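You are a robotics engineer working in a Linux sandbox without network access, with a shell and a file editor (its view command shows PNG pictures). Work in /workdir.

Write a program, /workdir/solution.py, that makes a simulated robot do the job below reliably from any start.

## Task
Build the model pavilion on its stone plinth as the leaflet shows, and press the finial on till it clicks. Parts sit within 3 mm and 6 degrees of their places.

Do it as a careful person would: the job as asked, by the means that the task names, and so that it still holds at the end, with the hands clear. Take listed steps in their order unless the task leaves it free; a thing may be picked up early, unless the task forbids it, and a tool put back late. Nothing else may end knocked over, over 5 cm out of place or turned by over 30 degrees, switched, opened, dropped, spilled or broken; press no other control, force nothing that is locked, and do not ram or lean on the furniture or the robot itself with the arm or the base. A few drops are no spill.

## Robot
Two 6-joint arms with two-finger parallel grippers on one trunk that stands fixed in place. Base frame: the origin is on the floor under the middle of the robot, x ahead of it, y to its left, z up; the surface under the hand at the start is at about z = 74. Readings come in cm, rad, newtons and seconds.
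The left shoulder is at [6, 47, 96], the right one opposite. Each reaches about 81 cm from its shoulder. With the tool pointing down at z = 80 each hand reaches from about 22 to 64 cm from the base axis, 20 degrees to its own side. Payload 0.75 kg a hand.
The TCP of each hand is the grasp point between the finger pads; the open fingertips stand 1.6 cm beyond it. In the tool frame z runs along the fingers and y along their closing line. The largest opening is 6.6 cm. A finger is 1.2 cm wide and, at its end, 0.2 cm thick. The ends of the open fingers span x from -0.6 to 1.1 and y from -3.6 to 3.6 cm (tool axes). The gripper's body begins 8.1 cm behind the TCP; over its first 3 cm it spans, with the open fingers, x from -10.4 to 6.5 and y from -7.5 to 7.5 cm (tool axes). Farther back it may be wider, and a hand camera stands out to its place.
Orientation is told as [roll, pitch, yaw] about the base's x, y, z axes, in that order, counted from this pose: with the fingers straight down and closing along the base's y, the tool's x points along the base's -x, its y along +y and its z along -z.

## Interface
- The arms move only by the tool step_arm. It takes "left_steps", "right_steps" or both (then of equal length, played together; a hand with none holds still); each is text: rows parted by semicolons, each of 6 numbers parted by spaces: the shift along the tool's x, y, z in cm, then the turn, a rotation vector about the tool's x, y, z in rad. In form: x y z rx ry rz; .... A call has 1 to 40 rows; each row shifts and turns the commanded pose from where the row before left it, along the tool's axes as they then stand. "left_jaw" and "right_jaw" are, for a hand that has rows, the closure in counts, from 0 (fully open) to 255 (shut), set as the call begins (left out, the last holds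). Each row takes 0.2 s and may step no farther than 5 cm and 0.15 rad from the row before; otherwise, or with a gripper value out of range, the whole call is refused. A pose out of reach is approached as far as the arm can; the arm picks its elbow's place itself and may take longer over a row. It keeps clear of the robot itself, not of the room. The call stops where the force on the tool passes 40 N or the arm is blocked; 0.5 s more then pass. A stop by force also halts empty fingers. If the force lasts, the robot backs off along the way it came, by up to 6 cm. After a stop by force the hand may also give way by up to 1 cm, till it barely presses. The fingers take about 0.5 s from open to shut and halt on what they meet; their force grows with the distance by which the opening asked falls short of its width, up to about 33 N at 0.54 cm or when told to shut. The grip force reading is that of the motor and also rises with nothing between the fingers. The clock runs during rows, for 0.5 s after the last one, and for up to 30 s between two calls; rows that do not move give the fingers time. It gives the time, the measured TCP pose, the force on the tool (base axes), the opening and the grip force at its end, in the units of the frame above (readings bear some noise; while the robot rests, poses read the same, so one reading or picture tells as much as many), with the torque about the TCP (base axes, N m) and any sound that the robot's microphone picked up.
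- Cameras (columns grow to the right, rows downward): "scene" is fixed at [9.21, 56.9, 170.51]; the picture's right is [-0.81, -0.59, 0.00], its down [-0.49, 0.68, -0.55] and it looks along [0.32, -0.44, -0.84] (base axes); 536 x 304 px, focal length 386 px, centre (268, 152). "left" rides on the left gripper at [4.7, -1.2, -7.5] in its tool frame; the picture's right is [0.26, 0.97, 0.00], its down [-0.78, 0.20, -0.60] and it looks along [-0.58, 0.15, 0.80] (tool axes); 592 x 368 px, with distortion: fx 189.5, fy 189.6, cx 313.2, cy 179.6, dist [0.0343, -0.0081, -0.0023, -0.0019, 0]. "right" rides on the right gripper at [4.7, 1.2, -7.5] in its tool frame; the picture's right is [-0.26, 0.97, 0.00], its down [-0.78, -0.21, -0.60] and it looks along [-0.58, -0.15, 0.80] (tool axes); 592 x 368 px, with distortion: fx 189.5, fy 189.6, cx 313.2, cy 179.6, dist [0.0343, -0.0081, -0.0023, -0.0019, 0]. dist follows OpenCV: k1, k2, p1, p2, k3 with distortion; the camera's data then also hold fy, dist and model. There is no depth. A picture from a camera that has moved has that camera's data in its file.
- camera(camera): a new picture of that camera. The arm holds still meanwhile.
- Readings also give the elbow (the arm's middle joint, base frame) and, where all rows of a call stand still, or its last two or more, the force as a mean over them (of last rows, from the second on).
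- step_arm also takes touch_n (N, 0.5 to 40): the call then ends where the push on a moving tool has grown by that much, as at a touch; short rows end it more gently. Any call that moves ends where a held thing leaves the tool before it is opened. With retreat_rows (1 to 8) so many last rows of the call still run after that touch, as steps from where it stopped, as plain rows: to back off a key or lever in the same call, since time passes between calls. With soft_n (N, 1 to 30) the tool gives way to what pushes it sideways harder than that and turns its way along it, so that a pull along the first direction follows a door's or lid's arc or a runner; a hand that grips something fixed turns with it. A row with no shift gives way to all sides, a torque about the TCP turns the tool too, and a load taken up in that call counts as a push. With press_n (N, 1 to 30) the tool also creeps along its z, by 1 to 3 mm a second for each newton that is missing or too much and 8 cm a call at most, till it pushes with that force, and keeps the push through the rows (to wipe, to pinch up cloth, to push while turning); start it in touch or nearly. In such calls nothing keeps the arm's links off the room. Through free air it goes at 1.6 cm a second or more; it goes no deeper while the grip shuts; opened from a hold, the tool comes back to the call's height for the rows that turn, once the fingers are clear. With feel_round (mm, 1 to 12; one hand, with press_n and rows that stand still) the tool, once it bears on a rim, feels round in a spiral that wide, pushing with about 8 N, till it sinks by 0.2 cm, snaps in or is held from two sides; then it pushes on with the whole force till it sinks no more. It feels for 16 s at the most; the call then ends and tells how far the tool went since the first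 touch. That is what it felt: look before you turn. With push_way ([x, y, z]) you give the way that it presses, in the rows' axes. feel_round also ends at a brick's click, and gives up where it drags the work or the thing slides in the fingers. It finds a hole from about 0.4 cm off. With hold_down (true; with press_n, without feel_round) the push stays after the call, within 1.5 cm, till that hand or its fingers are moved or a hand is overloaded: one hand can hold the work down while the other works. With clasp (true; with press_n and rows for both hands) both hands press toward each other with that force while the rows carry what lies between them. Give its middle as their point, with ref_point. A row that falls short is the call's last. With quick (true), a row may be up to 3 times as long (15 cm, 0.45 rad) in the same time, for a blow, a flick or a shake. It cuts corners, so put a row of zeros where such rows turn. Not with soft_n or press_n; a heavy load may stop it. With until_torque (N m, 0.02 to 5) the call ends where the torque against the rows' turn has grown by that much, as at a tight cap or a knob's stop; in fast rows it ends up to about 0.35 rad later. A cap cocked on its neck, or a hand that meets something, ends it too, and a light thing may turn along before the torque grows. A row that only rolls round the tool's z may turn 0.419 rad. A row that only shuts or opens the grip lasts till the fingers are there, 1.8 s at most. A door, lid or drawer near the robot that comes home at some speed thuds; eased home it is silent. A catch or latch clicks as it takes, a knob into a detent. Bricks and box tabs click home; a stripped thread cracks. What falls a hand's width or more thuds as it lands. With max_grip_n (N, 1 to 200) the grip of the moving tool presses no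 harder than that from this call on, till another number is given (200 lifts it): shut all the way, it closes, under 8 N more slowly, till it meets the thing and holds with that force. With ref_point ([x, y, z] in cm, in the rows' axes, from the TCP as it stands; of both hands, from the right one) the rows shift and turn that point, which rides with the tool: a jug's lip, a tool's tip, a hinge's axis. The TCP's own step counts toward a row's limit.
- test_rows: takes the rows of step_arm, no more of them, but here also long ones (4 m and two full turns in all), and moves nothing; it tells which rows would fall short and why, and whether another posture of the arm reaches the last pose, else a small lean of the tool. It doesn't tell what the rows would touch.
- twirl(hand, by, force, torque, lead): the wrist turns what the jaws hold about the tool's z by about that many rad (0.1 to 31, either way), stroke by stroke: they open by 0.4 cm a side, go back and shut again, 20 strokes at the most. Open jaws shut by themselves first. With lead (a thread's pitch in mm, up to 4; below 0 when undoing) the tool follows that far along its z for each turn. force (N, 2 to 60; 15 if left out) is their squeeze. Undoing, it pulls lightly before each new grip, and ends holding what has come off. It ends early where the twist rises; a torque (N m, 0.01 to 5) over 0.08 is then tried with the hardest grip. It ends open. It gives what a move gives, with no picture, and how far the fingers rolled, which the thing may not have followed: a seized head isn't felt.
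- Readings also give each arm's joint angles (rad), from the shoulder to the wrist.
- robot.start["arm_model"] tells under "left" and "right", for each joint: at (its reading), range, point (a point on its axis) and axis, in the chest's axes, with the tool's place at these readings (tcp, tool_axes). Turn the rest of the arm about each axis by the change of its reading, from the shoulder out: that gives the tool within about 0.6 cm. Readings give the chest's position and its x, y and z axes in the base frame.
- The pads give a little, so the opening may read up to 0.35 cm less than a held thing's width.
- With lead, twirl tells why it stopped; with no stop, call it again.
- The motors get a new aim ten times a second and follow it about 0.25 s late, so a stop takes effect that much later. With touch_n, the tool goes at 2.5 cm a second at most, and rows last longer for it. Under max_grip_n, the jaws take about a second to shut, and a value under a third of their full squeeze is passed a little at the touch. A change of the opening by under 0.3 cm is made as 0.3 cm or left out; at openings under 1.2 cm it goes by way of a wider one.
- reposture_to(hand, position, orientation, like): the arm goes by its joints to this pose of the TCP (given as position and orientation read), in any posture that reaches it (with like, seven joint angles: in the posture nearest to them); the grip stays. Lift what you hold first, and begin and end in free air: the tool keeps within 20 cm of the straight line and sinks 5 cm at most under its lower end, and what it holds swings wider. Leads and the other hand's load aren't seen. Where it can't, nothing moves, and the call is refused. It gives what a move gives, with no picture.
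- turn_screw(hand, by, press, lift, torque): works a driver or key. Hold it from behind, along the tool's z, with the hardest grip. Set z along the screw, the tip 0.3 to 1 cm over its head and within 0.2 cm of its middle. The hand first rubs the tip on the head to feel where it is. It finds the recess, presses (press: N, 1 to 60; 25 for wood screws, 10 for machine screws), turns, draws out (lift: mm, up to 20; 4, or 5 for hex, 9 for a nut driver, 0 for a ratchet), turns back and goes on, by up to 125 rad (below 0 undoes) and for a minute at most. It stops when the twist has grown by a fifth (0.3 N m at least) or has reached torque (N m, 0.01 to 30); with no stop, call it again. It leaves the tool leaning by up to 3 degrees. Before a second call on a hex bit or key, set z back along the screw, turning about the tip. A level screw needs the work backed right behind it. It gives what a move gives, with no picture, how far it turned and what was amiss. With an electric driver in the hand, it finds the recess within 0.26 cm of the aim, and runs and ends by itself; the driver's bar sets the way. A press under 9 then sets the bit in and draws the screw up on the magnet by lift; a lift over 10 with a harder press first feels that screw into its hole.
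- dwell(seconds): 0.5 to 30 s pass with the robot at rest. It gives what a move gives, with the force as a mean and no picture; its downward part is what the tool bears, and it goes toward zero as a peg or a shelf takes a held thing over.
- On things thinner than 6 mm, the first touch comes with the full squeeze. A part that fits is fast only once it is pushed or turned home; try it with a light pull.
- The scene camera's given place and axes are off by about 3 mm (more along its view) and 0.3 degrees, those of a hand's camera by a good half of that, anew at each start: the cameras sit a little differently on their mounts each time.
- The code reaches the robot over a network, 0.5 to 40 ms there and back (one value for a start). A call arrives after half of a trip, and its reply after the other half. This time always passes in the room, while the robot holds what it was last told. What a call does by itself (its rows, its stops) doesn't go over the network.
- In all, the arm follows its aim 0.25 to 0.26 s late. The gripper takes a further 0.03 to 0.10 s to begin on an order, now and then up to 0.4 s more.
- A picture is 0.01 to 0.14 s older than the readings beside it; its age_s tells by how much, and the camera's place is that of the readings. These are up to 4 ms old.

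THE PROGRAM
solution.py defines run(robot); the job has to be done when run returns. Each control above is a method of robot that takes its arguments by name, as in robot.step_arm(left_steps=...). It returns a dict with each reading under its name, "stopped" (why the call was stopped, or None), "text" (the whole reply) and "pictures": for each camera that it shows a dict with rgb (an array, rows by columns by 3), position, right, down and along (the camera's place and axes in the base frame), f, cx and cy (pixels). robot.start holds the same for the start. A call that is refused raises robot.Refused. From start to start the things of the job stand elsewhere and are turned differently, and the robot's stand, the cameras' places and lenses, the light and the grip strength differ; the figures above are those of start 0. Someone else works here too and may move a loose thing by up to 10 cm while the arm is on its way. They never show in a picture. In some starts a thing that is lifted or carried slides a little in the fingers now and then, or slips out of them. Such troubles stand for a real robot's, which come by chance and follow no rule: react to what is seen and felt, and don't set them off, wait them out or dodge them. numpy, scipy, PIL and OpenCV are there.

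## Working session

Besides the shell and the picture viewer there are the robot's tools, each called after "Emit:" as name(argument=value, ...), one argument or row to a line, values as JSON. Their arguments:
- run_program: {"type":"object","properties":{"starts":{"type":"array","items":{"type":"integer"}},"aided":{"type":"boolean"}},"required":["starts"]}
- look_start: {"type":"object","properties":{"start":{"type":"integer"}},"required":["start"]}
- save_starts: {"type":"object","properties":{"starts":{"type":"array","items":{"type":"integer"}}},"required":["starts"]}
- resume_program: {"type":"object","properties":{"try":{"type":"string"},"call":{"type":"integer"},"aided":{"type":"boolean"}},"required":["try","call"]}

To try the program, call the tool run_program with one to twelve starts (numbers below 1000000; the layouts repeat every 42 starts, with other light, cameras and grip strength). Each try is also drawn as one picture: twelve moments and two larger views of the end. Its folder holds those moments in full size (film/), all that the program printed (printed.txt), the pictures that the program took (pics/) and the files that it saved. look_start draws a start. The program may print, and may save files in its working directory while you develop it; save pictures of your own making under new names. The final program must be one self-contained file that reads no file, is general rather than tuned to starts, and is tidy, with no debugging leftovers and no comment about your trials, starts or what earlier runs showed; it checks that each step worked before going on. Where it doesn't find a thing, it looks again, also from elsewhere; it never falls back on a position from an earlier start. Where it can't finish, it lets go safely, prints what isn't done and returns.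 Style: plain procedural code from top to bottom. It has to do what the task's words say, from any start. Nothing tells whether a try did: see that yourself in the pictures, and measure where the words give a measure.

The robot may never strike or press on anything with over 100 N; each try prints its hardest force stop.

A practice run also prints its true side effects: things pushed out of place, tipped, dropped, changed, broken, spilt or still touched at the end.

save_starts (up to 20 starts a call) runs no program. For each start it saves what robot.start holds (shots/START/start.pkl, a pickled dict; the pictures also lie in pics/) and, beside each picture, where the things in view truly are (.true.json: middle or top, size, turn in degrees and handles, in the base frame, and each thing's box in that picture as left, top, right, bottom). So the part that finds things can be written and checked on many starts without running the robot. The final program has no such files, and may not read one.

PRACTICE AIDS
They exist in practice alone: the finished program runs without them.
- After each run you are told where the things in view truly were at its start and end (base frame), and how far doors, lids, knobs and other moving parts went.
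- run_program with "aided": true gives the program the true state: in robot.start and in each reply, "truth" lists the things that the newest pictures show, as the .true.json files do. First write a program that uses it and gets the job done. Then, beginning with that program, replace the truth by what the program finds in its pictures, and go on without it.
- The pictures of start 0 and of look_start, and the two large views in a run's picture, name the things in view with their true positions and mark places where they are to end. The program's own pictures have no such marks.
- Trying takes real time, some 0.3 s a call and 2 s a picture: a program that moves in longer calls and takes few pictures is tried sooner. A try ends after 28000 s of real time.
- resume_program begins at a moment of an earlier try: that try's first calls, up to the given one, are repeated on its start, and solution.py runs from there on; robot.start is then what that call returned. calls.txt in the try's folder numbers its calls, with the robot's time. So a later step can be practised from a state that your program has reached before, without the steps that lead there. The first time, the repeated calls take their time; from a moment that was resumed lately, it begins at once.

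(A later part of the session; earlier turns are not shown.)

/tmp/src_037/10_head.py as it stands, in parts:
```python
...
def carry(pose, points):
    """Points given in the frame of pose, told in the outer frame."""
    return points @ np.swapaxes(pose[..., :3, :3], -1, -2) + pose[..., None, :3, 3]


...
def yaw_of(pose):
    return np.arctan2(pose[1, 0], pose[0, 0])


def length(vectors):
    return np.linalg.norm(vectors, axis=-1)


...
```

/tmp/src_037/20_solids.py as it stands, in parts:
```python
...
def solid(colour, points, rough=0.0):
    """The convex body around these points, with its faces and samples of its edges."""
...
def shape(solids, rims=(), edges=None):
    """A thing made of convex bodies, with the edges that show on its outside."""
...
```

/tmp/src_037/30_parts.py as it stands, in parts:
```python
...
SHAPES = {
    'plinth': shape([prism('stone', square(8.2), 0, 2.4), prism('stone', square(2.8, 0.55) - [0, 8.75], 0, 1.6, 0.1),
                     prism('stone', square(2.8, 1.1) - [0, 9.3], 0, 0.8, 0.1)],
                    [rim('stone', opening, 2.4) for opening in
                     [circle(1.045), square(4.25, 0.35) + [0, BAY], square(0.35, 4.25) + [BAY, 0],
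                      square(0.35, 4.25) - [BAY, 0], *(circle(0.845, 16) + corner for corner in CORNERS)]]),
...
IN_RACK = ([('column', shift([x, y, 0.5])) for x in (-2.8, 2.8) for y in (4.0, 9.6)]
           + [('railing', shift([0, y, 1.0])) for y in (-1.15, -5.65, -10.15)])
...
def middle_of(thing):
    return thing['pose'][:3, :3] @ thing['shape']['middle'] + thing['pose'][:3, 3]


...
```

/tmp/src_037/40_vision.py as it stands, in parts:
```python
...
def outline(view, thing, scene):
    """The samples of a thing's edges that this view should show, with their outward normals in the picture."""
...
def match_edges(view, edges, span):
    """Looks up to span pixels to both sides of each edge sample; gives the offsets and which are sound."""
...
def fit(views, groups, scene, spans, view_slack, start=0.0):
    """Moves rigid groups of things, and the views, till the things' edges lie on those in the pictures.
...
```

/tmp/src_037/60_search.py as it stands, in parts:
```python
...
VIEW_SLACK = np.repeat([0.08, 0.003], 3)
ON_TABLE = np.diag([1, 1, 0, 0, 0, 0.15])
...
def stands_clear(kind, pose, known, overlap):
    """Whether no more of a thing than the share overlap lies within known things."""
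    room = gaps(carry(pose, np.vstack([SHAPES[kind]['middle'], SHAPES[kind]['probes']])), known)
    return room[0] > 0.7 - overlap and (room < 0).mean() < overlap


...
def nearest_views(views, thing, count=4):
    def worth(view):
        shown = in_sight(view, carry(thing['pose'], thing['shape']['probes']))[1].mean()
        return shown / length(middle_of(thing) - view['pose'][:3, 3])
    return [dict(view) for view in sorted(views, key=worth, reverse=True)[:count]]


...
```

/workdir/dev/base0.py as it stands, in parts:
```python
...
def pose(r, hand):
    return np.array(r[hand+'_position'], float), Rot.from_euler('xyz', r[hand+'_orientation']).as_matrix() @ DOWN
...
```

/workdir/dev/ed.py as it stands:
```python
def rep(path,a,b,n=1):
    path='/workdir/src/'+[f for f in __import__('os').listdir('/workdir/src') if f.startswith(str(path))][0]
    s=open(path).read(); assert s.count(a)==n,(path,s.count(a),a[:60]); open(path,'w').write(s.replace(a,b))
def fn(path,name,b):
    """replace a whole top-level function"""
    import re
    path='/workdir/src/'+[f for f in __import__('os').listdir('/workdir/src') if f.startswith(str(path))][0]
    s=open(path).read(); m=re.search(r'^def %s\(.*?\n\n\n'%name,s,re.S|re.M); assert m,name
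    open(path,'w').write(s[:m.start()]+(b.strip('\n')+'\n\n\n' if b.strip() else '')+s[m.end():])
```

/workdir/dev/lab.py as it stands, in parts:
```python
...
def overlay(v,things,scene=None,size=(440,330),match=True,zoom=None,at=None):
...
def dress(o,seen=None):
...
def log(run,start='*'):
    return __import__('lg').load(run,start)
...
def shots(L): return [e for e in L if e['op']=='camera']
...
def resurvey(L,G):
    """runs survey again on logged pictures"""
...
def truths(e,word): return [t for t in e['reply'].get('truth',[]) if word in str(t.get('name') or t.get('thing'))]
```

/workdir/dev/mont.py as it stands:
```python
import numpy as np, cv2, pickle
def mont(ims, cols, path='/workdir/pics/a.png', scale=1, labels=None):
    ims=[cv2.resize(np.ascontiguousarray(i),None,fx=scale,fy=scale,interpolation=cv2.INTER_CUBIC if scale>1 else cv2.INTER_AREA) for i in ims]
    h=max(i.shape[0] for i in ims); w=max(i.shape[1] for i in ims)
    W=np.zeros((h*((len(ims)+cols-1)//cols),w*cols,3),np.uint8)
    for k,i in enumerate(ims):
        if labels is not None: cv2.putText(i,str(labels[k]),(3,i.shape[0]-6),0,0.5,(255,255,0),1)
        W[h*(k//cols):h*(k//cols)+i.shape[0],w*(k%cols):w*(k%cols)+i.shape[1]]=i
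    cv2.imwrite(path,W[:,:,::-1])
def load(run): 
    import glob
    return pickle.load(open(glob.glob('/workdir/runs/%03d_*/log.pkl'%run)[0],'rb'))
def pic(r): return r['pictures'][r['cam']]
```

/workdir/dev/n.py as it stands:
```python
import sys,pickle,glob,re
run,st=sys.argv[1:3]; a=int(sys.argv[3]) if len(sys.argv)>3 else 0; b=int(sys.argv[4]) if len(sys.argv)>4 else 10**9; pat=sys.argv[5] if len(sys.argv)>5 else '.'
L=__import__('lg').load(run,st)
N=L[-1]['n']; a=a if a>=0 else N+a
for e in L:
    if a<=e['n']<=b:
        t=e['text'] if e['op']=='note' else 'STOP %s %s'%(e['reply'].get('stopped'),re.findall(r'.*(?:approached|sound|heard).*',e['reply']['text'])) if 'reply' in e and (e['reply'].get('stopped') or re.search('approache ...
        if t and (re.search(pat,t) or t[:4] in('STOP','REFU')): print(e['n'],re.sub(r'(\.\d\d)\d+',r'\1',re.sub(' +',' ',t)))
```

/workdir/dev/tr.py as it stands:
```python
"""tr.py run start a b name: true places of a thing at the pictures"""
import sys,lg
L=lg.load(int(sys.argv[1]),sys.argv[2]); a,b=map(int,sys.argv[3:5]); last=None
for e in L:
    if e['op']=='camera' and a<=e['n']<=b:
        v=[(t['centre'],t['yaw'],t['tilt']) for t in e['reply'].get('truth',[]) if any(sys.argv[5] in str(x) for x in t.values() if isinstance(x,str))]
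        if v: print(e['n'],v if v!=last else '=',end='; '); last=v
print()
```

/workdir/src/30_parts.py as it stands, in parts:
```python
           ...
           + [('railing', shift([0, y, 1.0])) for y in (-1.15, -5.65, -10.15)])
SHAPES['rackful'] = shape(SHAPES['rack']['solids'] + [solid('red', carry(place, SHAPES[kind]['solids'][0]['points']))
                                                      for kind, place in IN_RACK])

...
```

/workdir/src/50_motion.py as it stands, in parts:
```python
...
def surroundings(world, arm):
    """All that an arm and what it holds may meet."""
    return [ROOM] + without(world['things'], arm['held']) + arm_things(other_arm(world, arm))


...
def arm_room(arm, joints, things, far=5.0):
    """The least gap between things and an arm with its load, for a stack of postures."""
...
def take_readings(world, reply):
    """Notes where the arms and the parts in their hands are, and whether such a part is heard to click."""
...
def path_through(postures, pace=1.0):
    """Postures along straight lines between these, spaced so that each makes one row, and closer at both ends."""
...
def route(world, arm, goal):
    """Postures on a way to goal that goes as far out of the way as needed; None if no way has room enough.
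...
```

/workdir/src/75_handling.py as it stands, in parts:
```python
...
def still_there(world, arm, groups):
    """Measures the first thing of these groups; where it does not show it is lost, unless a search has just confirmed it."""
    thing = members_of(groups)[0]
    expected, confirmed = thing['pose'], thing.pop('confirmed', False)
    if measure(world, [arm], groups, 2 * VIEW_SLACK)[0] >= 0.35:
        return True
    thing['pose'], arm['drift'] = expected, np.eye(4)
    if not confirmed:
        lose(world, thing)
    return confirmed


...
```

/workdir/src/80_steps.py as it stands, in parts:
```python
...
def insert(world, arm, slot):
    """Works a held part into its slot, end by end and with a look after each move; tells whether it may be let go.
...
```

```bash
cd /workdir/dev; cat > /tmp/a.py <<'E'
exec(open('lab.py').read())
for st,n,hand in ((58,1181,'right'),(61,1192,'right'),(55,1069,'left')):
    L=log('037',st)
    C=[e for e in L if e['op'] in('camera','step_arm','reposture_to') and 'reply' in e]; byn={e['n']:e for e in C}
    for e in L:
        m=e['op']=='note' and e['n']==n and re.match(r'travel\[(\d+)\] (\w+) \[(.*?)\].*-> (\w+)',e['text'])
        if not m: continue
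        goal=np.array(m[3].split(),float)
        nxt=next((c for c in C if c['n']>e['n'] and c['op']=='camera'),None)
        prev=byn.get(e['n']-1 if m[4]=='True' else e['n'])
        w=dress(pickle.loads(pickle.dumps(nxt['world']))); arm=w['arms'][hand]; take_readings(w,prev['reply'])
        for _ in range(3):
            t=time.time(); post=route(w,arm,goal)
            if post is None: print(st,'None',time.time()-t); continue
            fine=path_through(post,0.3)
            print(st,arm_room(arm,fine,surroundings(w,arm),3)[:16].round(1),len(path_through(post)),time.time()-t)
        break
E
python3 /tmp/a.py; python3 n.py 037 61 1170 1340 'plan_for|move_on|put_down|pick_up|seat|seek|grip|set_aside|approach' | cut -c1-170
```

```text
58 [0.6 0.7 0.9 1.  1.  1.1 1.1 1.2 1.2 1.3 1.4 1.5 1.6 1.7 1.9 2.1] 35 0.949455738067627
58 [0.9 1.6 2.3 1.8 1.4 1.2 1.3 1.7 2.2 2.9 3.  3.  3.  3.  3.  3. ] 18 0.44687557220458984
58 [0.7 0.9 1.3 1.8 2.3 2.8 3.  3.  3.  3.  3.  2.8 2.6 2.7 3.  3. ] 31 0.8738002777099609
61 [1.5 1.4 1.5 1.8 2.2 2.4 2.4 2.4 2.4 2.4 2.5 2.6 2.7 3.  3.  3. ] 48 1.7065660953521729
61 [1.5 1.7 1.9 2.2 2.6 3.  3.  3.  3.  3.  3.  3.  3.  3.  3.  3. ] 52 1.5921449661254883
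61 [1.6 2.  2.2 2.7 3.  3.  3.  3.  3.  2.8 2.9 3.  3.  3.  3.  3. ] 48 1.2562077045440674
55 [0.8 0.9 1.1 1.3 1.5 1.8 2.1 2.4 2.2 2.  1.9 1.8 1.8 1.8 1.8 1.9] 36 0.7542071342468262
55 [0.9 1.3 1.9 2.5 3.  3.  3.  3.  3.  3.  3.  3.  3.  3.  3.  3. ] 35 0.44808530807495117
55 [0.8 1.  1.2 1.5 1.8 2.1 2.4 2.2 2.1 1.9 1.7 1.6 1.6 1.5 1.5 1.6] 31 0.5948464870452881
1183 plan_for[1183] [1] 0.00 -> plan(3.13 right finial@[ 38.8 -20.1 75.1]) 2.4s
1192 pick_up[1183] plan(3.13 right finial@[ 38.3 -20.1 78.1]) -> True 0.3s
1192  move_on [ inf 6.68 2.76]
1192 put_down[1192] right -> False 0.5s
1192  move_on [ inf 6.68 3.33]
1192 put_down[1192] right -> False 0.5s
1192  move_on [ inf 6.68 3.83]
1192 put_down[1192] right -> False 0.5s
1192  move_on [ inf 6.68 4.64]
1192 put_down[1192] right -> False 0.4s
1192  move_on [ inf 6.68 5.2 ]
1192 put_down[1192] right -> False 0.5s
1192  move_on [ inf 6.68 6.18]
1192 put_down[1192] right -> False 0.5s
1195  grip [ -2.37 -0.38 1.02 67.54 124.40 47.16]
1200 put_down[1192] right -> True 0.1s
1200 set_aside[1192] right -> None 0.6s
1248 seek[1200] finial@[34.4 -9.8 75.5] -> True 9.9s
1248 plan_for[1248] [1] 1.40 -> plan(3.58 right finial@[34.4 -9.8 75.5]) 2.4s
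1257 pick_up[1248] plan(3.58 right finial@[ 34.4 -10. 78.5]) -> True 0.3s
1257  move_on [ inf 6.69 2.76]
1260  grip [0. 0. 0. 0. 0. 0.]
1265 put_down[1257] right -> True 0.7s
1265 plan_for[1265] [1] 1.80 -> plan(1.00 right finial@[ 46.9 -33.5 75.1]) 0.3s
1274 pick_up[1265] plan(1.00 right finial@[ 46.5 -33.3 78.1]) -> True 0.4s
1274  move_on [0.33 inf inf]
1277  grip [ -1.43 -1.34 -3.03 -14.44 316.19 -30.09]
1277 approach[1274] right finial@ -> False 0.5s
1277 seat[1274] right finial@ -> None 0.5s
1277  move_on [inf inf inf]
1280  grip [ 0.59 0.55 -2.41 84.29 60.62 22.61]
1285 put_down[1277] right -> True 0.4s
1285 set_aside[1277] right -> None 0.5s
1318 seek[1285] finial@[ 46.6 -33.2 75.6] -> True 6.2s
1318 plan_for[1318] [1] 2.40 -> plan(3.92 right finial@[ 46.6 -33.2 75.6]) 0.3s
1327 pick_up[1318] plan(3.92 right finial@[ 46.6 -33.1 78.6]) -> True 0.1s
1327  move_on [1.14 9.95 inf]
1330  grip [ -1.65 -0.05 2.56 -22.52 -51.08 -32.15 ]
1332 approach[1327] right finial@ -> True 0.5s
```

```bash
cd /workdir/dev; python3 s.py 037 60 | cut -c1-600; python3 n.py 037 60 0 400 'pull_plinth|wall|draw_nearer|seek|effort' | cut -c1-160; python3 n.py 037 60 0 9999 'fill' | cut -c1-100 | tail -4
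```

```text
60| ta148:Lukuv_uupv^v. ra204:pw^wss. ra268:pwss. ra320:pwss. co372:pv. co425:pv. co481:pv. co538:p.v. be617:pv. be661:pv. be700:LPkLPkpwv.n PpI.wv^wv^w^wv^^^^w^wI.w^w^w^w^w^w^w^w^wI.w^w^w^w^w^w^w^^
67 effort[67] -> 33.90 11.2s
67 effort[67] -> 19.99 7.3s
67  wall 0.43 2 15
70 pull_plinth[67] left [-0.79 0.62 0. ] 2.75 -> [0. 0. 0.] 0.9s
117 seek[70] plinth@[60. 12.6 74. ] -> True 6.3s
117  wall inf 0 -50
117 pull_plinth[117] right [-0.66 -0.75 0. ] 2.32 -> [0. 0. 0.] 0.0s
117  wall 0.31 2 20
148 pull_plinth[117] left [-0.84 0.54 0. ] 2.95 -> [-3.14 1.49 0. ] 0.6s
148  wall inf 0 -50
148 pull_plinth[148] right [-0.64 -0.77 0. ] 1.37 -> [0. 0. 0.] 0.0s
255 STOP None ['left hand out of reach, approached as far as the arm can: row 5 (row 5: the arm would meet the other arm; short by 0.4 cm and 0.0 rad)']
259 STOP None ['left hand out of reach, approached as far as the arm can: row 1 (row 1: the arm would meet the other arm; short by 0.4 cm and 0.0 rad)']
269 REFUSED reposture_to
845 fill[700] beam@ -> True 36.5s
1037 STOP None ['left hand out of reach, approached as far as the arm can: row 1 (row 1: joint 2, 3 
1039 STOP None ['left hand out of reach, approached as far as the arm can: row 1 (row 1: the arm is 
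1396 f:2236 < play:728 < creep:889 < lower:1856 < g:2263 < insert:1912 < g:2263 < seat:1937 < g:2263
```

```bash
cd /workdir/dev; python3 n.py 037 60 700 1120 'plan_for|move_on|pick_up|seek|insert |seat|approach|STOP|nudge|  grip|hand_over|height' | cut -c1-150 | head -70; python3 tr.py 037 60 60 1100 beam | cut -c1-1500
```

```text
700 seat[672] left beam@ -> None 6.1s
700  height 0.03 [ 0.05 -0.41 0.31 -1.31 5.97 -7.51]
700 nudge[700] beam@[56.9 34.2 75.4] beam@ -> False 0.0s
700 plan_for[700] [2] 0.00 -> plan(0.99 left beam@[56.9 34.2 75.4]) 0.2s
715 pick_up[700] plan(0.99 left beam@[56.9 34.2 75.4]) -> False 0.6s
737 seek[715] beam@[56.9 34.2 75.4] -> True 9.1s
737 nudge[737] beam@[63. 35.3 75.4] beam@ -> False 0.0s
737 plan_for[737] [2] 0.20 -> plan(1.08 left beam@[56.9 34.2 75.4]) 0.1s
748 pick_up[737] plan(1.08 left beam@[56.9 34.2 75.4]) -> False 0.4s
768 seek[748] beam@[57.1 34.3 75.4] -> True 5.7s
768 nudge[768] beam@[63. 35.3 75.4] beam@ -> False 0.0s
768 plan_for[768] [2] 0.40 -> plan(1.17 left beam@[57.1 34.3 75.4]) 0.2s
777 pick_up[768] plan(1.17 left beam@[57.2 34.3 78.4]) -> True 0.5s
777  move_on [0.66 inf inf]
780  grip [0. 0. 0. 0. 0. 0.]
782 approach[777] left beam@ -> True 0.8s
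786  insert 2 False 5.5 [ 0.88 15.77 -18.10 17.12 3.99 -14.50]
789  insert 2 False 5.5 [ -0.85 -0.48 -11.92 3.66 -0.19 -4.97]
799  insert 1 True -5.5 [-1.76 1.43 -7.97 19.92 -4.59 20.71]
824 seat[777] left beam@ -> None 13.5s
824  height 0.63 [ 0.12 2.73 6.31 112.47 4.31 -8.68]
834  height 0.64 [ -0.17 2.53 6.36 101.63 7.04 -7.01]
839  nudge [0. 0.8 0.8] [ 0. -1. 0.] 1.26
845 nudge[824] beam@[57.2 8.6 86.6] beam@ -> True 6.3s
845  height 0.02 [-0.12 -0.49 0.17 10.93 -0.23 -1.16]
845 nudge[845] beam@[63. 35.3 75.4] beam@ -> False 0.0s
845 plan_for[845] [1] 0.00 -> plan(1.13 left beam@[63. 35.3 75.4]) 0.1s
850 pick_up[845] plan(1.13 left beam@[61.6 34.7 75.4]) -> False 0.7s
850 nudge[850] beam@[61.6 34.7 75.4] beam@ -> False 0.0s
850 plan_for[850] [1] 0.20 -> plan(0.55 left beam@[61.6 34.7 75.4]) 0.1s
859 pick_up[850] plan(0.55 left beam@[61.6 34.7 78.4]) -> True 0.3s
859  move_on [0.09 inf inf]
862  grip [0. 0. 0. 0. 0. 0.]
864 approach[859] left beam@ -> True 0.7s
870 seat[859] left beam@ -> None 10.1s
870  move_on [0.62 inf inf]
875  grip [0. 0. 0. 0. 0. 0.]
877 approach[870] left beam@ -> True 0.5s
881  insert 2 False -5.5 [ -6.55 15.45 -17.79 17.20 -4.05 8.71]
884  insert 2 False -5.5 [ 0.91 0.80 -15.59 0.14 -2.75 -11.55]
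897  insert 1 True 5.5 [ 0.29 0.91 -9.40 -3.55 2.32 4.82]
919  insert 2 True -5.5 [ -3.31 0.50 16.12 2.52 173.61 3.44]
924  insert 2 False -5.5 [ 3.62 0.28 -14.40 4.48 5.27 1.02]
934  insert 1 True 5.5 [ -0.91 0.94 -10.20 8.29 15.36 2.02]
947  insert 2 True -5.5 [-14.89 0.66 12.36 -5.26 160.12 -6.38]
951  insert 2 False -5.5 [ -1.27 0.39 -14.48 11.19 7.83 -2.53]
967  insert 2 True -5.5 [ 0.36 -1.14 -7.20 11.48 -58.20 -5.44]
972  insert 2 False -5.5 [ 1.15 0.27 -9.30 1.24 -0.99 8.62]
994  insert 1 True 5.5 [ 0.65 -1.02 -6.96 -9.96 -12.94 -5.43]
1001  insert 2 True -5.5 [ -6.61 0.11 11.24 -10.69 129.11 0.67]
1010  insert 2 False 5.5 [ 2.15 -1.63 -6.91 7.18 53.88 -0.75]
1018  insert 2 False -5.5 [ 15.42 -7.63 -6.79 -7.32 -50.85 4.85]
1030  insert 2 False -5.5 [ 6.47 -4.35 -6.99 -13.84 -56.11 -6.88]
1035  insert 2 False -5.5 [ 1.07 -0.85 -14.20 -2.27 -0.00 5.52]
1037 STOP None ['left hand out of reach, approached as far as the arm can: row 1 (row 1: joint 2, 3 at its end (1 is at the shoulder); short by 0.5 cm
1039 STOP None ['left hand out of reach, approached as far as the arm can: row 1 (row 1: the arm is stretched; short by 0.5 cm and 0.0 rad)']
1044  insert 2 True -5.5 [ 2.33 3.28 -23.69 9.24 -0.80 -2.56]
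1052  insert 2 False -5.5 [ -0.57 0.39 -13.28 -0.97 3.79 -0.50]
1058 seat[870] left beam@ -> None 90.6s
1058  move_on [2.33 inf inf]
1061  grip [0. 0. 0. 0. 0. 0.]
1065 approach[1058] left beam@ -> True 0.2s
1070  insert 2 False -5.5 [ 0.16 15.72 -19.57 40.17 -26.88 -1.63]
1073  insert 2 False -5.5 [ 0.75 0.51 -14.40 -18.79 -4.96 -1.24]
1097  insert 2 True 5.5 [ 1.52 0.91 -6.15 -19.62 53.18 5.64]
1102  insert 2 False 5.5 [ -1.99 -1.08 -12.52 -17.31 14.20 8.60]
61 [([51.0, 46.9, 74.7], 93.0, 0), ([67.0, 39.4, 74.7], 92.0, 0), ([56.9, 33.7, 74.7], -81.0, 180), ([63.0, 34.7, 74.7], -94.0, 180)]; 64 =; 67 =; 70 =; 74 =; 78 =; 81 =; 86 =; 90 =; 93 =; 98 =; 102 =; 105 =; 110 =; 113 =; 117 =; 122 =; 148 =; 151 =; 160 =; 165 =; 166 =; 182 =; 183 =; 186 =; 187 =; 198 =; 199 =; 203 =; 204 =; 209 =; 218 =; 223 =; 224 =; 237 =; 238 =; 242 =; 243 =; 253 =; 254 =; 257 =; 258 =; 261 =; 262 =; 267 =; 268 =; 273 =; 283 =; 288 =; 289 =; 291 =; 292 =; 306 =; 307 =; 310 =; 311 =; 314 =; 315 =; 319 =; 320 =; 325 =; 334 =; 339 =; 340 =; 358 =; 359 =; 362 =; 363 =; 366 =; 367 =; 371 =; 372 =; 377 =; 386 =; 391 =; 392 =; 395 =; 396 =; 419 =; 420 =; 424 =; 425 =; 430 =; 439 =; 444 =; 445 =; 448 =; 449 =; 475 =; 476 =; 480 =; 481 =; 486 =; 495 =; 500 =; 501 =; 503 =; 504 =; 532 =; 533 =; 537 =; 538 =; 543 =; 552 =; 555 =; 560 =; 561 =; 564 =; 565 =; 587 =; 588 =; 592 =; 593 =; 599 =; 602 =; 605 =; 611 =; 614 =; 617 =; 622 =; 631 [([62.0, 13.9, 92.0], 92.0, 1), ([67.0, 39.4, 74.7], 92.0, 0), ([56.9, 33.7, 74.7], -81.0, 180), ([63.0, 34.7, 74.7], -94.0, 180)]; 636 [([62.2, 14.0, 88.1], 93.0, 1), ([67.0, 39.4, 74.7], 92.0, 0), ([56.9, 33.7, 74.7], -81.0, 180), ([63.0, 34.7, 74.7], -94.0, 180)]; 637 =; 655 [([62.3, 13.8, 85.9], 93.0, 1), ([67.0, 39.4, 74.7], 92.0, 0), ([56.9, 33.7, 74.7], -81.0, 180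), ([63.0, 34.7, 74.7], -94.0, 180)]; 656 =; 660 [([62.2, 13.8, 85.9], 93.0, 0), ([67.0, 39.4, 74.7], 92.0, 0), ([56.9, 33.7, 74.7], -81.0, 180), ([63.0, 34.7, 74.7]
```

```bash
cd /workdir/dev; python3 show.py 037:60 beam 862 880 881 896 897 918 919 946; cat > /tmp/a.py <<'E'
exec(open('lab.py').read())
L=log('037',60)
F={e['n']:e for e in L if e['op']=='fit'}
for e in shots(L):
    if e['n'] in (850,853,862,870,881,884,897,919,934,947):
        w=dress(F[e['n']]['world']) if e['n'] in F else None
        print(e['n'],truths(e,'beam')[-1:], w and middle_of(w['things'][F[e['n']]['part']]))
E
python3 /tmp/a.py
```

```text
850 [{'name': 'pavilion beam', 'centre': [62.5, 29.6, 74.7], 'size': [15.2, 1.6, 1.4], 'yaw': -77.0, 'tilt': 180, 'foot_top_z': [74.0, 75.4]}] [61.627 34.699 74.692]
853 [{'name': 'pavilion beam', 'centre': [62.5, 29.6, 74.7], 'size': [15.2, 1.6, 1.4], 'yaw': -77.0, 'tilt': 180, 'foot_top_z': [74.0, 75.4]}] [61.479 34.669 74.691]
862 [{'name': 'pavilion beam', 'centre': [61.0, 21.5, 91.5], 'size': [15.2, 1.6, 1.4], 'yaw': 2.0, 'tilt': 178, 'foot_top_z': [90.6, 92.5]}] [56.455 21.934 91.381]
881 [{'name': 'pavilion beam', 'centre': [60.9, 17.0, 88.8], 'size': [15.2, 1.6, 1.4], 'yaw': 2.0, 'tilt': 177, 'foot_top_z': [87.8, 89.9]}] [57.24  17.413 88.671]
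884 [{'name': 'pavilion beam', 'centre': [60.3, 18.6, 88.6], 'size': [15.2, 1.6, 1.4], 'yaw': 2.0, 'tilt': 177, 'foot_top_z': [87.5, 89.7]}] [56.555 18.942 88.448]
897 [{'name': 'pavilion beam', 'centre': [60.3, 18.5, 87.4], 'size': [15.2, 1.6, 1.4], 'yaw': 2.0, 'tilt': 177, 'foot_top_z': [86.3, 88.5]}] [56.642 18.879 87.233]
919 [{'name': 'pavilion beam', 'centre': [60.4, 18.5, 87.1], 'size': [15.2, 1.6, 1.4], 'yaw': 2.0, 'tilt': 167, 'foot_top_z': [84.7, 89.5]}] [56.763 18.906 86.217]
934 [{'name': 'pavilion beam', 'centre': [60.7, 18.5, 87.5], 'size': [15.2, 1.6, 1.4], 'yaw': 2.0, 'tilt': 176, 'foot_top_z': [86.3, 88.8]}] [56.856 18.881 87.241]
947 [{'name': 'pavilion beam', 'centre': [60.7, 18.6, 87.1], 'size': [15.2, 1.6, 1.4], 'yaw': 3.0, 'tilt': 168, 'foot_top_z': [84.8, 89.5]}] [57.813 18.982 86.521]
```

View /workdir/pics/a.png

```text
The path /workdir/pics/a.png does not exist. Please provide a valid path.
```

```bash
cd /workdir/dev; cat > shares.py <<'E'
exec(open('lab.py').read())
import collections
D=collections.defaultdict(list)
for run in sys.argv[1:]:
  for d in sorted(glob.glob('/workdir/runs/%s_start*'%run)):
    st=int(d.split('start')[-1]); L=log(run,st)
    for i,e in enumerate(L):
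        if e['op']!='fit': continue
        m=re.match(r'measure\[(\d+)\] -> \[(.*?)\]',L[i+1].get('text',''))
        sh=np.array(m[2].split(),float)
        if len(sh)!=2: continue
        w=e['world']; p=w['things'][e['part']]; held=any(a['held'] is p for a in w['arms'].values())
        D[(p['kind']+('^' if p['kind']=='beam' and p['pose'][2,2]<0 else ''),held)].append((sh[0],'%s:%d:%d'%(run,st,e['n'])))
for k in sorted(D):
    v=sorted(D[k]); print(k,len(v),np.percentile([x[0] for x in v],[10,25,50]).round(2),' '.join('%.2f@%s'%x for x in v[:4]))
E
python3 shares.py 034 035 036 037; python3 n.py 037 60 845 885 measure
```

```text
('beam', False) 92 [0.62 0.79 0.95] 0.00@035:38:694 0.28@034:25:571 0.38@036:43:596 0.55@036:19:635
('beam', True) 110 [0.54 0.66 0.81] 0.24@035:38:640 0.26@035:38:654 0.33@035:39:654 0.44@035:15:580
('beam^', False) 101 [0.7  0.83 0.93] 0.00@035:35:800 0.00@036:53:721 0.00@037:56:780 0.04@035:18:773
('beam^', True) 143 [0.46 0.74 0.84] 0.30@037:79:1044 0.38@037:60:862 0.39@037:60:1240 0.40@037:60:875
('column', False) 173 [0.72 0.78 0.86] 0.41@037:60:543 0.58@035:38:514 0.62@037:79:593 0.65@036:42:288
('column', True) 194 [0.65 0.74 0.8 ] 0.52@036:49:526 0.54@037:52:565 0.56@035:10:654 0.57@035:9:531
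('finial', False) 51 [0.79 0.93 0.96] 0.00@034:23:1056 0.31@035:10:1305 0.46@037:61:1268 0.69@037:61:1251
('finial', True) 51 [0.52 0.8  0.88] 0.32@037:61:1260 0.38@034:25:1038 0.38@034:25:1052 0.41@034:25:1023
('lantern', False) 43 [0.62 0.66 0.77] 0.49@034:24:1182 0.52@036:47:874 0.55@037:79:1196 0.56@034:25:914
('lantern', True) 41 [0.54 0.61 0.76] 0.37@035:31:1006 0.43@034:25:923 0.51@034:27:861 0.51@035:9:921
('large roof', False) 44 [0.76 0.83 0.88] 0.02@037:52:1273 0.53@036:53:880 0.70@035:9:871 0.73@034:27:813
('large roof', True) 41 [0.59 0.65 0.72] 0.52@035:39:934 0.55@035:10:1183 0.56@035:32:869 0.57@035:35:953
('plinth', False) 48 [0.82 0.89 0.96] 0.17@037:60:70 0.19@037:61:71 0.70@037:58:107 0.76@037:63:70
('railing', False) 131 [0.52 0.62 0.75] 0.27@037:51:232 0.30@037:51:184 0.35@037:79:362 0.37@035:34:164
('railing', True) 167 [0.67 0.76 0.86] 0.39@036:49:203 0.43@037:55:208 0.46@036:46:190 0.49@037:52:285
('small roof', False) 45 [0.7  0.73 0.81] 0.00@035:32:942 0.58@034:24:1228 0.66@036:45:1189 0.70@035:33:943
('small roof', True) 43 [0.51 0.57 0.68] 0.47@036:45:1198 0.47@037:58:1652 0.50@035:33:952 0.50@036:48:968
('table', False) 58 [0.25 0.64 0.8 ] 0.00@034:28:69 0.00@036:19:104 0.00@036:45:69 0.07@036:44:126
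('table', True) 46 [0.52 0.65 0.74] 0.24@036:50:79 0.40@034:25:79 0.45@036:47:78 0.48@036:45:183
845 measure[843] -> [0.91 0.87 0.77] 1.5s
850 measure[849] -> [0.5 1. ] 0.2s
853 measure[852] -> [0.46 1. ] 0.2s
862 measure[861] -> [0.38 1. ] 0.3s
868 measure[866] -> [0.28 0.83 0.78] 7.3s
875 measure[874] -> [0.4 1. ] 0.3s
881 measure[879] -> [0.36 0.79 0.88] 5.6s
884 measure[882] -> [0.34 0.8 0.87] 6.2s
```

```bash
cd /workdir/dev; sed -n '/^def truths/,+4p' lab.py; cat > moved.py <<'E'
exec(open('lab.py').read())
for run in sys.argv[1:]:
  for d in sorted(glob.glob('/workdir/runs/%s_start*'%run)):
    st=int(d.split('start')[-1]); L=log(run,st); S=[e for e in shots(L) if 'truth' in e['reply']]
    for a,b in zip(S,S[1:]):
        A,B=a['reply']['truth'],b['reply']['truth']
        if len(A)!=len(B): continue
        for x,y in zip(A,B):
            if 'centre' not in x or x['name']!=y['name']: continue
            dd=np.subtract(y['centre'],x['centre'])
            if length(dd)>1 and abs(dd[2])<0.1 and b['n']-a['n']<7 and 'column' not in x['name'] and 'railing' not in x['name']: print(run,st,b['n'],x['name'],'%.1f'%length(dd),y.get('yaw',0)-x.get('yaw',0))
E
python3 moved.py 034 035 036 037
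```

```text
def truths(e,word): return [t for t in e['reply'].get('truth',[]) if word in str(t.get('name') or t.get('thing'))]
034 25 799 pavilion beam 1.5 0.0
034 25 928 pavilion beam 11.0 180.0
034 25 928 pavilion beam 7.7 -91.0
034 25 928 pavilion beam 11.0 181.0
034 25 954 pavilion beam 11.0 -180.0
034 25 954 pavilion beam 7.7 91.0
034 25 954 pavilion beam 11.0 -181.0
034 25 1110 pavilion beam 11.0 -180.0
034 25 1110 pavilion beam 7.7 91.0
034 25 1110 pavilion beam 11.0 -181.0
034 25 1113 pavilion beam 11.0 180.0
034 25 1113 pavilion beam 7.7 -91.0
034 25 1113 pavilion beam 11.0 181.0
034 25 1122 pavilion beam 11.0 -180.0
034 25 1122 pavilion beam 7.7 91.0
034 25 1122 pavilion beam 11.0 -181.0
034 25 1126 pavilion beam 11.0 180.0
034 25 1126 pavilion beam 7.7 -91.0
034 25 1126 pavilion beam 11.0 181.0
034 30 826 pavilion beam 7.8 269.0
034 30 826 pavilion beam 11.1 -179.0
034 30 949 pavilion beam 7.8 -269.0
034 30 949 pavilion beam 11.0 179.0
034 30 952 pavilion beam 7.8 269.0
034 30 952 pavilion beam 11.0 -179.0
035 10 1188 pavilion beam 11.0 1.0
035 10 1188 pavilion beam 7.8 -91.0
035 10 1188 pavilion beam 11.0 180.0
035 10 1228 pavilion beam 11.0 0.0
035 10 1228 pavilion beam 7.8 -90.0
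035 10 1228 pavilion beam 11.1 180.0
035 10 1305 pavilion beam 11.0 0.0
035 10 1305 pavilion beam 7.8 90.0
035 10 1305 pavilion beam 11.1 -180.0
035 10 1392 pavilion beam 11.0 0.0
035 10 1399 pavilion beam 11.0 0.0
035 18 815 pavilion beam 1.5 -1.0
035 32 706 pavilion beam 1.5 1.0
035 32 942 small pavilion roof 5.8 -3.0
035 32 947 small pavilion roof 3.6 1.0
035 35 800 pavilion beam 7.8 -1.0
036 19 104 model table 6.0 7.0
036 42 703 pavilion beam 1.3 0.0
036 47 822 pavilion beam 7.6 270.0
036 47 822 pavilion beam 10.9 -180.0
036 47 853 pavilion beam 7.8 -270.0
036 47 853 pavilion beam 11.1 180.0
036 47 856 pavilion beam 7.8 270.0
036 47 856 pavilion beam 11.1 -180.0
036 47 864 pavilion beam 7.8 -270.0
036 47 864 pavilion beam 11.1 180.0
036 47 867 pavilion beam 7.8 270.0
036 47 867 pavilion beam 11.1 -180.0
036 47 940 pavilion beam 7.8 -270.0
036 47 940 pavilion beam 11.0 180.0
036 47 943 pavilion beam 7.8 270.0
036 47 943 pavilion beam 11.0 -180.0
036 47 1061 pavilion beam 7.8 -270.0
036 47 1061 pavilion beam 11.0 180.0
036 47 1064 pavilion beam 7.8 270.0
036 47 1064 pavilion beam 11.0 -180.0
036 54 872 pavilion beam 11.0 0.0
036 54 872 pavilion beam 7.8 90.0
036 54 872 pavilion beam 11.0 0.0
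036 54 875 pavilion beam 11.0 0.0
036 54 875 pavilion beam 7.8 -90.0
036 54 875 pavilion beam 11.0 0.0
036 54 893 pavilion beam 11.0 0.0
036 54 893 pavilion beam 7.8 90.0
036 54 893 pavilion beam 11.0 0.0
036 54 902 pavilion beam 11.0 0.0
036 54 902 pavilion beam 7.8 -90.0
036 54 902 pavilion beam 11.0 0.0
036 54 906 pavilion beam 11.0 0.0
036 54 906 pavilion beam 7.8 90.0
036 54 906 pavilion beam 11.0 0.0
036 54 909 pavilion beam 11.0 0.0
036 54 909 pavilion beam 7.8 -90.0
036 54 909 pavilion beam 11.0 0.0
036 54 926 pavilion beam 11.0 0.0
036 54 926 pavilion beam 7.8 -90.0
036 54 926 pavilion beam 11.0 0.0
036 54 957 pavilion beam 11.0 0.0
036 54 957 pavilion beam 7.8 90.0
036 54 957 pavilion beam 11.0 0.0
036 54 970 pavilion beam 11.0 0.0
036 54 970 pavilion beam 7.8 -90.0
036 54 970 pavilion beam 11.0 0.0
036 54 993 pavilion beam 11.0 0.0
036 54 993 pavilion beam 7.8 90.0
036 54 993 pavilion beam 11.0 0.0
036 54 1020 pavilion beam 11.0 0.0
036 54 1020 pavilion beam 7.8 -90.0
036 54 1020 pavilion beam 11.0 0.0
036 54 1027 pavilion beam 11.0 0.0
036 54 1027 pavilion beam 7.8 90.0
036 54 1027 pavilion beam 11.0 0.0
036 54 1032 pavilion beam 11.0 0.0
036 54 1032 pavilion beam 7.8 -90.0
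036 54 1032 pavilion beam 11.0 0.0
036 54 1039 pavilion beam 11.0 0.0
036 54 1039 pavilion beam 7.8 90.0
036 54 1039 pavilion beam 11.0 0.0
036 54 1093 pavilion beam 11.0 0.0
036 54 1093 pavilion beam 7.8 -90.0
036 54 1093 pavilion beam 11.0 0.0
036 54 1156 pavilion beam 11.0 0.0
036 54 1156 pavilion beam 11.0 0.0
037 52 1166 pavilion beam 1.8 0.0
037 52 1273 large pavilion roof 5.7 1.0
037 52 1315 pavilion beam 11.0 0.0
037 52 1315 pavilion beam 7.9 -90.0
037 52 1315 pavilion beam 11.1 0.0
037 52 1344 pavilion beam 11.0 0.0
037 52 1344 pavilion beam 7.9 90.0
037 52 1344 pavilion beam 11.1 0.0
037 52 1380 pavilion beam 11.0 0.0
037 52 1380 pavilion beam 7.9 -90.0
037 52 1380 pavilion beam 11.1 0.0
037 52 1413 pavilion beam 11.1 0.0
037 52 1413 pavilion beam 7.9 90.0
037 52 1413 pavilion beam 11.1 0.0
037 52 1449 pavilion beam 11.1 0.0
037 52 1449 pavilion beam 7.9 -90.0
037 52 1449 pavilion beam 11.1 0.0
037 52 1477 pavilion beam 11.1 0.0
037 52 1477 pavilion beam 7.9 90.0
037 52 1477 pavilion beam 11.1 0.0
037 52 1517 pavilion beam 11.1 0.0
037 52 1517 pavilion beam 7.9 -90.0
037 52 1517 pavilion beam 11.1 0.0
037 52 1568 pavilion beam 11.0 0.0
037 56 780 pavilion beam 6.6 0.0
037 60 55 pavilion beam 17.7 -1.0
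037 60 55 pavilion beam 11.6 -173.0
037 60 55 pavilion beam 6.2 -13.0
037 60 58 pavilion beam 17.7 1.0
037 60 58 pavilion beam 11.6 173.0
037 60 58 pavilion beam 6.2 13.0
037 60 64 pavilion beam 17.7 -1.0
037 60 64 pavilion beam 11.6 -173.0
037 60 64 pavilion beam 6.2 -13.0
037 60 67 pavilion beam 17.7 1.0
037 60 67 pavilion beam 11.6 173.0
037 60 67 pavilion beam 6.2 13.0
037 60 70 stone plinth 6.5 0.0
037 60 70 pavilion beam 14.5 -174.0
037 60 70 pavilion beam 6.2 -186.0
037 60 78 pavilion beam 14.5 174.0
037 60 78 pavilion beam 6.2 186.0
037 60 81 pavilion beam 14.5 -174.0
037 60 81 pavilion beam 6.2 -186.0
037 60 93 pavilion beam 14.5 174.0
037 60 93 pavilion beam 6.2 186.0
037 60 166 pavilion beam 17.7 -1.0
037 60 166 pavilion beam 11.6 -173.0
037 60 166 pavilion beam 6.2 -13.0
037 60 209 pavilion beam 17.7 1.0
037 60 209 pavilion beam 11.6 173.0
037 60 209 pavilion beam 6.2 13.0
037 60 561 pavilion beam 17.7 -1.0
037 60 561 pavilion beam 11.6 -173.0
037 60 561 pavilion beam 6.2 -13.0
037 60 564 pavilion beam 17.7 1.0
037 60 564 pavilion beam 11.6 173.0
037 60 564 pavilion beam 6.2 13.0
037 60 592 pavilion beam 17.7 1.0
037 60 592 pavilion beam 11.6 173.0
037 60 592 pavilion beam 6.2 13.0
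037 60 602 pavilion beam 17.7 -1.0
037 60 602 pavilion beam 11.6 -173.0
037 60 602 pavilion beam 6.2 -13.0
037 60 605 pavilion beam 17.7 1.0
037 60 605 pavilion beam 11.6 173.0
037 60 605 pavilion beam 6.2 13.0
037 61 71 stone plinth 5.2 0.0
037 79 1179 pavilion beam 11.0 180.0
037 79 1179 pavilion beam 7.8 90.0
037 79 1179 pavilion beam 11.1 -180.0
037 79 1187 pavilion beam 11.0 -180.0
037 79 1187 pavilion beam 7.8 -90.0
037 79 1187 pavilion beam 11.1 180.0
037 79 1211 pavilion beam 11.0 180.0
037 79 1211 pavilion beam 7.8 90.0
037 79 1211 pavilion beam 11.1 -180.0
037 79 1241 pavilion beam 11.0 -180.0
037 79 1241 pavilion beam 7.7 -90.0
037 79 1241 pavilion beam 11.1 180.0
037 79 1244 pavilion beam 11.0 180.0
037 79 1244 pavilion beam 7.7 90.0
037 79 1244 pavilion beam 11.1 -180.0
037 79 1250 pavilion beam 11.0 -180.0
037 79 1250 pavilion beam 7.7 -90.0
037 79 1250 pavilion beam 11.1 180.0
037 79 1256 pavilion beam 11.0 180.0
037 79 1256 pavilion beam 7.7 90.0
037 79 1256 pavilion beam 11.1 -180.0
037 79 1300 pavilion beam 11.0 -180.0
037 79 1337 pavilion beam 11.0 180.0
037 79 1382 pavilion beam 11.0 -180.0
```

```bash
cd /workdir/dev; python3 s.py 037 79 | cut -c1-700; python3 tr.py 037 79 60 700 rack | sed 's/[0-9]* =; //g' | cut -c1-400;  python3 n.py 037 79 150 700 'seek|pick_up' | cut -c1-120; grep -i -A8 "side eff" ../runs/037_start79/*.txt | head -12 | cut -c1-300
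```

```text
79| ta67:pv. ra105:LkLkpwss. ra279:LkLPkpTwss. ra458:Lkpwsw^ws. co588:pv. co637:pv. co679:pTv. co742:pv. be812:pv. be854:LPkpv. be949:pwv.n be1030:pwv.n la1127:pv. la1191:pv. sm1256:pv. fi1320:pv<snap>_. 

187 seek[105] railing@[28.3 21.4 79.4] -> True 17.2s
231 seek[187] railing@[29.4 12.3 75.1] -> True 11.0s
242 pick_up[231] plan(0.28 left railing@[29.6 12.2 78.1]) -> True 0.7s
357 seek[279] railing@[28.9 17.1 75.2] -> True 18.5s
362 pick_up[357] plan(0.22 left railing@[28.9 17.1 75.2]) -> False 0.7s
408 seek[362] railing@[28.8 16.9 75.3] -> True 11.4s
419 pick_up[408] plan(0.43 left railing@[28.5 17. 78.2]) -> True 0.6s
502 seek[458] railing@[28.2 21.5 75. ] -> True 11.8s
513 pick_up[502] plan(1.98 left railing@[28.3 21.5 77.9]) -> True 0.6s
599 pick_up[588] plan(0.38 left column@[24.6 26.1 77.4]) -> True 0.9s
648 pick_up[637] plan(0.28 left column@[30.2 27. 77.5]) -> True 0.7s
690 pick_up[679] plan(0.51 left column@[29.5 32.3 77.5]) -> True 0.7s
```

```bash
cd /workdir/dev; python3 n.py 037 79 95 108 | cut -c1-120 | tail -8; cat > /tmp/a.py <<'E'
exec(open('lab.py').read())
L=log('037',79); S=shots(L)
print(set(t['name'] for e in S for t in e['reply'].get('truth',[])))
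last=None
for e in S:
    t=sorted(tuple(x['centre']) for x in truths(e,'railing'))
    if e['n']<520 and len(t)==3 and t!=last: print(e['n'],t); last=t
w=[e for e in L if e['op']=='snap'][0]['state'][0]
print([(t['kind'],t['pose'][:3,3].round(1)) for t in w['things'] if t.get('site')=='rack'],[t['kind'] for t in w['lost']])
E
python3 /tmp/a.py | cut -c1-600 | (head -8; tail -1)
```

```text
105 seat[77] left table@ -> None 1.8s
105  height 0.00 [ 0.26 -0.06 0.05 4.79 -5.48 8.85]
105 fill[67] table@ -> True 2.6s
105 nudge[105] railing@[19.3 28.1 75. ] railing@ -> False 0.0s
105 slanting_pick[105] [3] {} -> plan(inf None None) 0.5s
105 plan_for[105] [3] 0.00 -> plan(inf left railing@[19.3 28.1 75. ]) 1.3s
105 lose[105] railing@[19.3 28.1 75. ] -> None 0.0s
108 travel[105] right [ 0. -0.35 1.75 0. 1.45 0. ] -> True 0.2s
{'pavilion beam', 'parts holder', 'leaflet', 'stone plinth', 'large pavilion roof', 'roof finial', 'pavilion railing', 'pavilion column', 'pavilion lantern', 'small pavilion roof', 'model table'}
[('rack', array([20.4, 28.3, 74. ])), ('column', array([24. , 31.6, 74.5])), ('column', array([29.5, 32.3, 74.5])), ('column', array([24.7, 26.1, 74.5])), ('column', array([30.3, 26.8, 74.5])), ('railing', array([19.3, 28.1, 75. ])), ('railing', array([14.8, 27.5, 75. ])), ('railing', array([10.3, 26.9, 75. ]))] []
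```

```bash
cd /workdir/dev; cat > /tmp/a.py <<'E'
exec(open('lab.py').read())
L=log('037',79)
_f=fitted
def fitted(views,kind,pose,known,slack):
    r=_f(views,kind,pose,known,slack)
    if kind=='rackful': print(kind,pose[:3,3],round(np.degrees(yaw_of(pose))),r[1:],stands_clear(kind,r[0]['pose'],known,0.1))
    return r
ok,w,V=resurvey(L,G); print(ok,truths(shots(L)[3],'holder'))
E
python3 /tmp/a.py
```

```text
rackful [28.  22.5 74. ] 7 (np.float64(0.5912655640215574), np.float64(163.70000000000005)) True
rackful [26.  36.5 74. ] -173 (np.float64(0.5795720111808642), np.float64(115.76666666666665)) True
rackful [34.  30.5 74. ] 98 (np.float64(0.4560538116591928), np.float64(-84.9333333333334)) True
rackful [20.5 28.5 74. ] -83 (np.float64(0.6250711439954469), np.float64(175.80000000000018)) True
True []
```

```bash
cd /workdir/dev; cat > /tmp/a.py <<'E'
exec(open('lab.py').read())
L=log('037',79)
_f=fitted; ims=[]
def fitted(views,kind,pose,known,slack):
    r=_f(views,kind,pose,known,slack)
    if kind=='rackful' and len(ims)<4:
        t=r[0]; near=nearest_views(views,t); fit(near,[([t],slack)],known+[t],(7,5,3,2),VIEW_SLACK)
        for v in near:
            ims.append(overlay(v,[t],known+[t],size=(400,300)))
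            e=outline(v,t,known+[t]); o,s=match_edges(v,e,3); g=s&(abs(o)<1+e['rough'])
            print([(c,int((e['border']&(e['colour']==c)).sum()),int((g&e['border']&(e['colour']==c)).sum())) for c in (0,4)],e['faint'].sum(),(g&e['faint']).sum())
    return r
ok,w,V=resurvey(L,G)
cv2.imwrite('/workdir/pics/a.png',np.vstack([np.hstack(ims[:2]),np.hstack(ims[2:])])[...,::-1])
E
python3 /tmp/a.py
```

```text
[(0, 232, 141), (4, 60, 59)] 0 0
[(0, 248, 170), (4, 57, 7)] 17 5
[(0, 195, 109), (4, 53, 14)] 54 42
[(0, 166, 81), (4, 30, 11)] 4 0
```

View /workdir/pics/a.png

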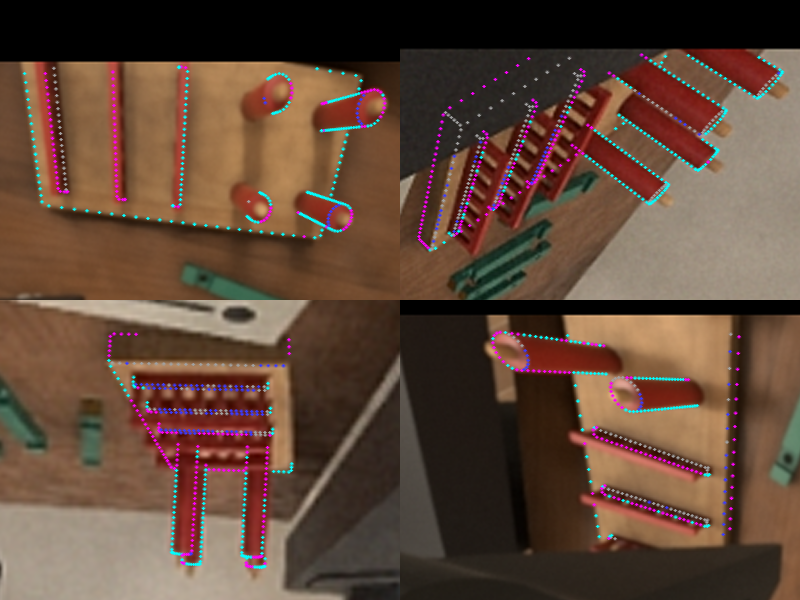

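```bash
cd /workdir/dev; cat > /tmp/e.py <<'E'
from ed import *
rep(30,'''SHAPES['rackful'] = shape(SHAPES['rack']['solids'] + [solid('red', carry(place, SHAPES[kind]['solids'][0]['points']))
                                                      for kind, place in IN_RACK])''','''BULK = {'column': SHAPES['column']['solids'][0], 'railing': SHAPES['railing']}
SHAPES['rackful'] = shape(SHAPES['rack']['solids'] + [solid('red', carry(place, BULK[kind]['points'])) for kind, place in IN_RACK])''')
rep(75,'''    """Measures the first thing of these groups; where it does not show it is lost, unless a search has just confirmed it."""''','''    """Measures the first thing of these groups; where it does not show it is lost, unless a search has just confirmed it.

    More is asked of a beam, half of which still agrees when it has been moved along itself.
    """''')
rep(75,"2 * VIEW_SLACK)[0] >= 0.35:","2 * VIEW_SLACK)[0] >= (0.6 if thing['kind'] == 'beam' else 0.35):")
E
python3 -c "import sys; sys.path.insert(0,'.'); exec(open('/tmp/e.py').read())"
cat > sva.py <<'E'
exec(open('lab.py').read())
_f=fitted; _b=best_match; out=[]
def best_match(views,kind,poses,known,astray):
    r=_b(views,kind,poses,known,astray)
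    if kind=='rackful': out.append('('+' '.join('%.2f'%_f(views,kind,p,known,ON_TABLE)[1] for p in poses)+')')
    else: out.append('%s%.2f'%(kind[:3],r[1]))
    return r
for a in sys.argv[1:]:
    run,st=a.split(':'); L=log(run,st); out.clear()
    ok,w,V=resurvey(L,G); print(a,ok,*out,flush=True)
E
python3 sva.py 037:79 037:60 037:68 037:73 037:58 037:51 037:52 > /tmp/oa.txt & python3 sva.py 037:55 037:56 037:59 037:61 037:63 036:42 036:43 >/tmp/ob.txt; wait; cat /tmp/oa.txt /tmp/ob.txt
```

```text
037:79 True lea0.47 (0.79 0.35 0.36 0.19) lar0.77 sma0.57 lan0.66 tab0.85 bea0.92 bea0.83 bea0.81 bea0.79 fin0.71
037:60 True lea0.44 (0.86 0.45 0.39 0.29) lar0.89 sma0.85 lan0.81 tab0.92 bea0.81 bea0.71 bea0.78 bea0.85 fin0.94
037:68 True lea0.39 (0.83 0.29 0.23 0.30) lar0.65 sma0.60 lan0.62 tab0.86 bea0.82 bea0.86 bea0.88 bea0.88 fin0.81
037:73 True lea0.47 (0.80 0.46 0.43 0.18) lar0.81 sma0.79 lan0.64 tab0.91 bea0.87 bea0.84 bea0.69 bea0.77 fin0.83
037:58 True lea0.47 (0.80 0.34 0.25 0.25) lar0.88 sma0.74 lan0.59 tab0.78 bea0.85 bea0.85 bea0.94 bea0.86 fin0.88
037:51 True lea0.37 (0.82 0.31 0.20 0.30) lar0.79 sma0.68 lan0.64 tab0.69 bea0.83 bea0.83 bea0.84 bea0.86 fin0.86
037:52 True lea0.34 (0.76 0.30 0.20 0.38) lar0.94 sma0.63 lan0.69 tab0.79 bea0.87 bea0.87 bea0.91 bea0.77 fin0.64
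037:55 True lea0.27 (0.87 0.35 0.31 0.30) lar0.90 sma0.74 lan0.60 tab0.87 bea0.82 bea0.65 bea0.75 bea0.72 fin0.85
037:56 True lea0.46 (0.85 0.46 0.34 0.22) lar0.77 sma0.61 lan0.50 tab0.86 bea0.89 bea0.77 bea0.90 bea0.73 fin0.78
037:59 True lea0.48 (0.78 0.32 0.21 0.39) lar0.90 sma0.87 lan0.71 tab0.88 bea0.84 bea0.89 bea0.78 bea0.87 fin0.85
037:61 True lea0.43 (0.85 0.36 0.24 0.44) lar0.22 sma0.41 lan0.67 tab0.82 bea0.86 bea0.89 bea0.64 bea0.74 fin0.88
037:63 True lea0.40 (0.81 0.38 0.35 0.26) lar0.86 sma0.79 lan0.68 tab0.88 bea0.88 bea0.83 bea0.81 bea0.76 fin0.88
036:42 True lea0.35 (0.81 0.34 0.39 0.17) lar0.93 sma0.80 lan0.57 tab0.86 bea0.92 bea0.79 bea0.88 bea0.89 fin0.92
036:43 True lea0.43 (0.76 0.36 0.27 0.21) lar0.64 sma0.60 lan0.61 tab0.91 bea0.76 bea0.79 bea0.84 bea0.90 fin0.84
```

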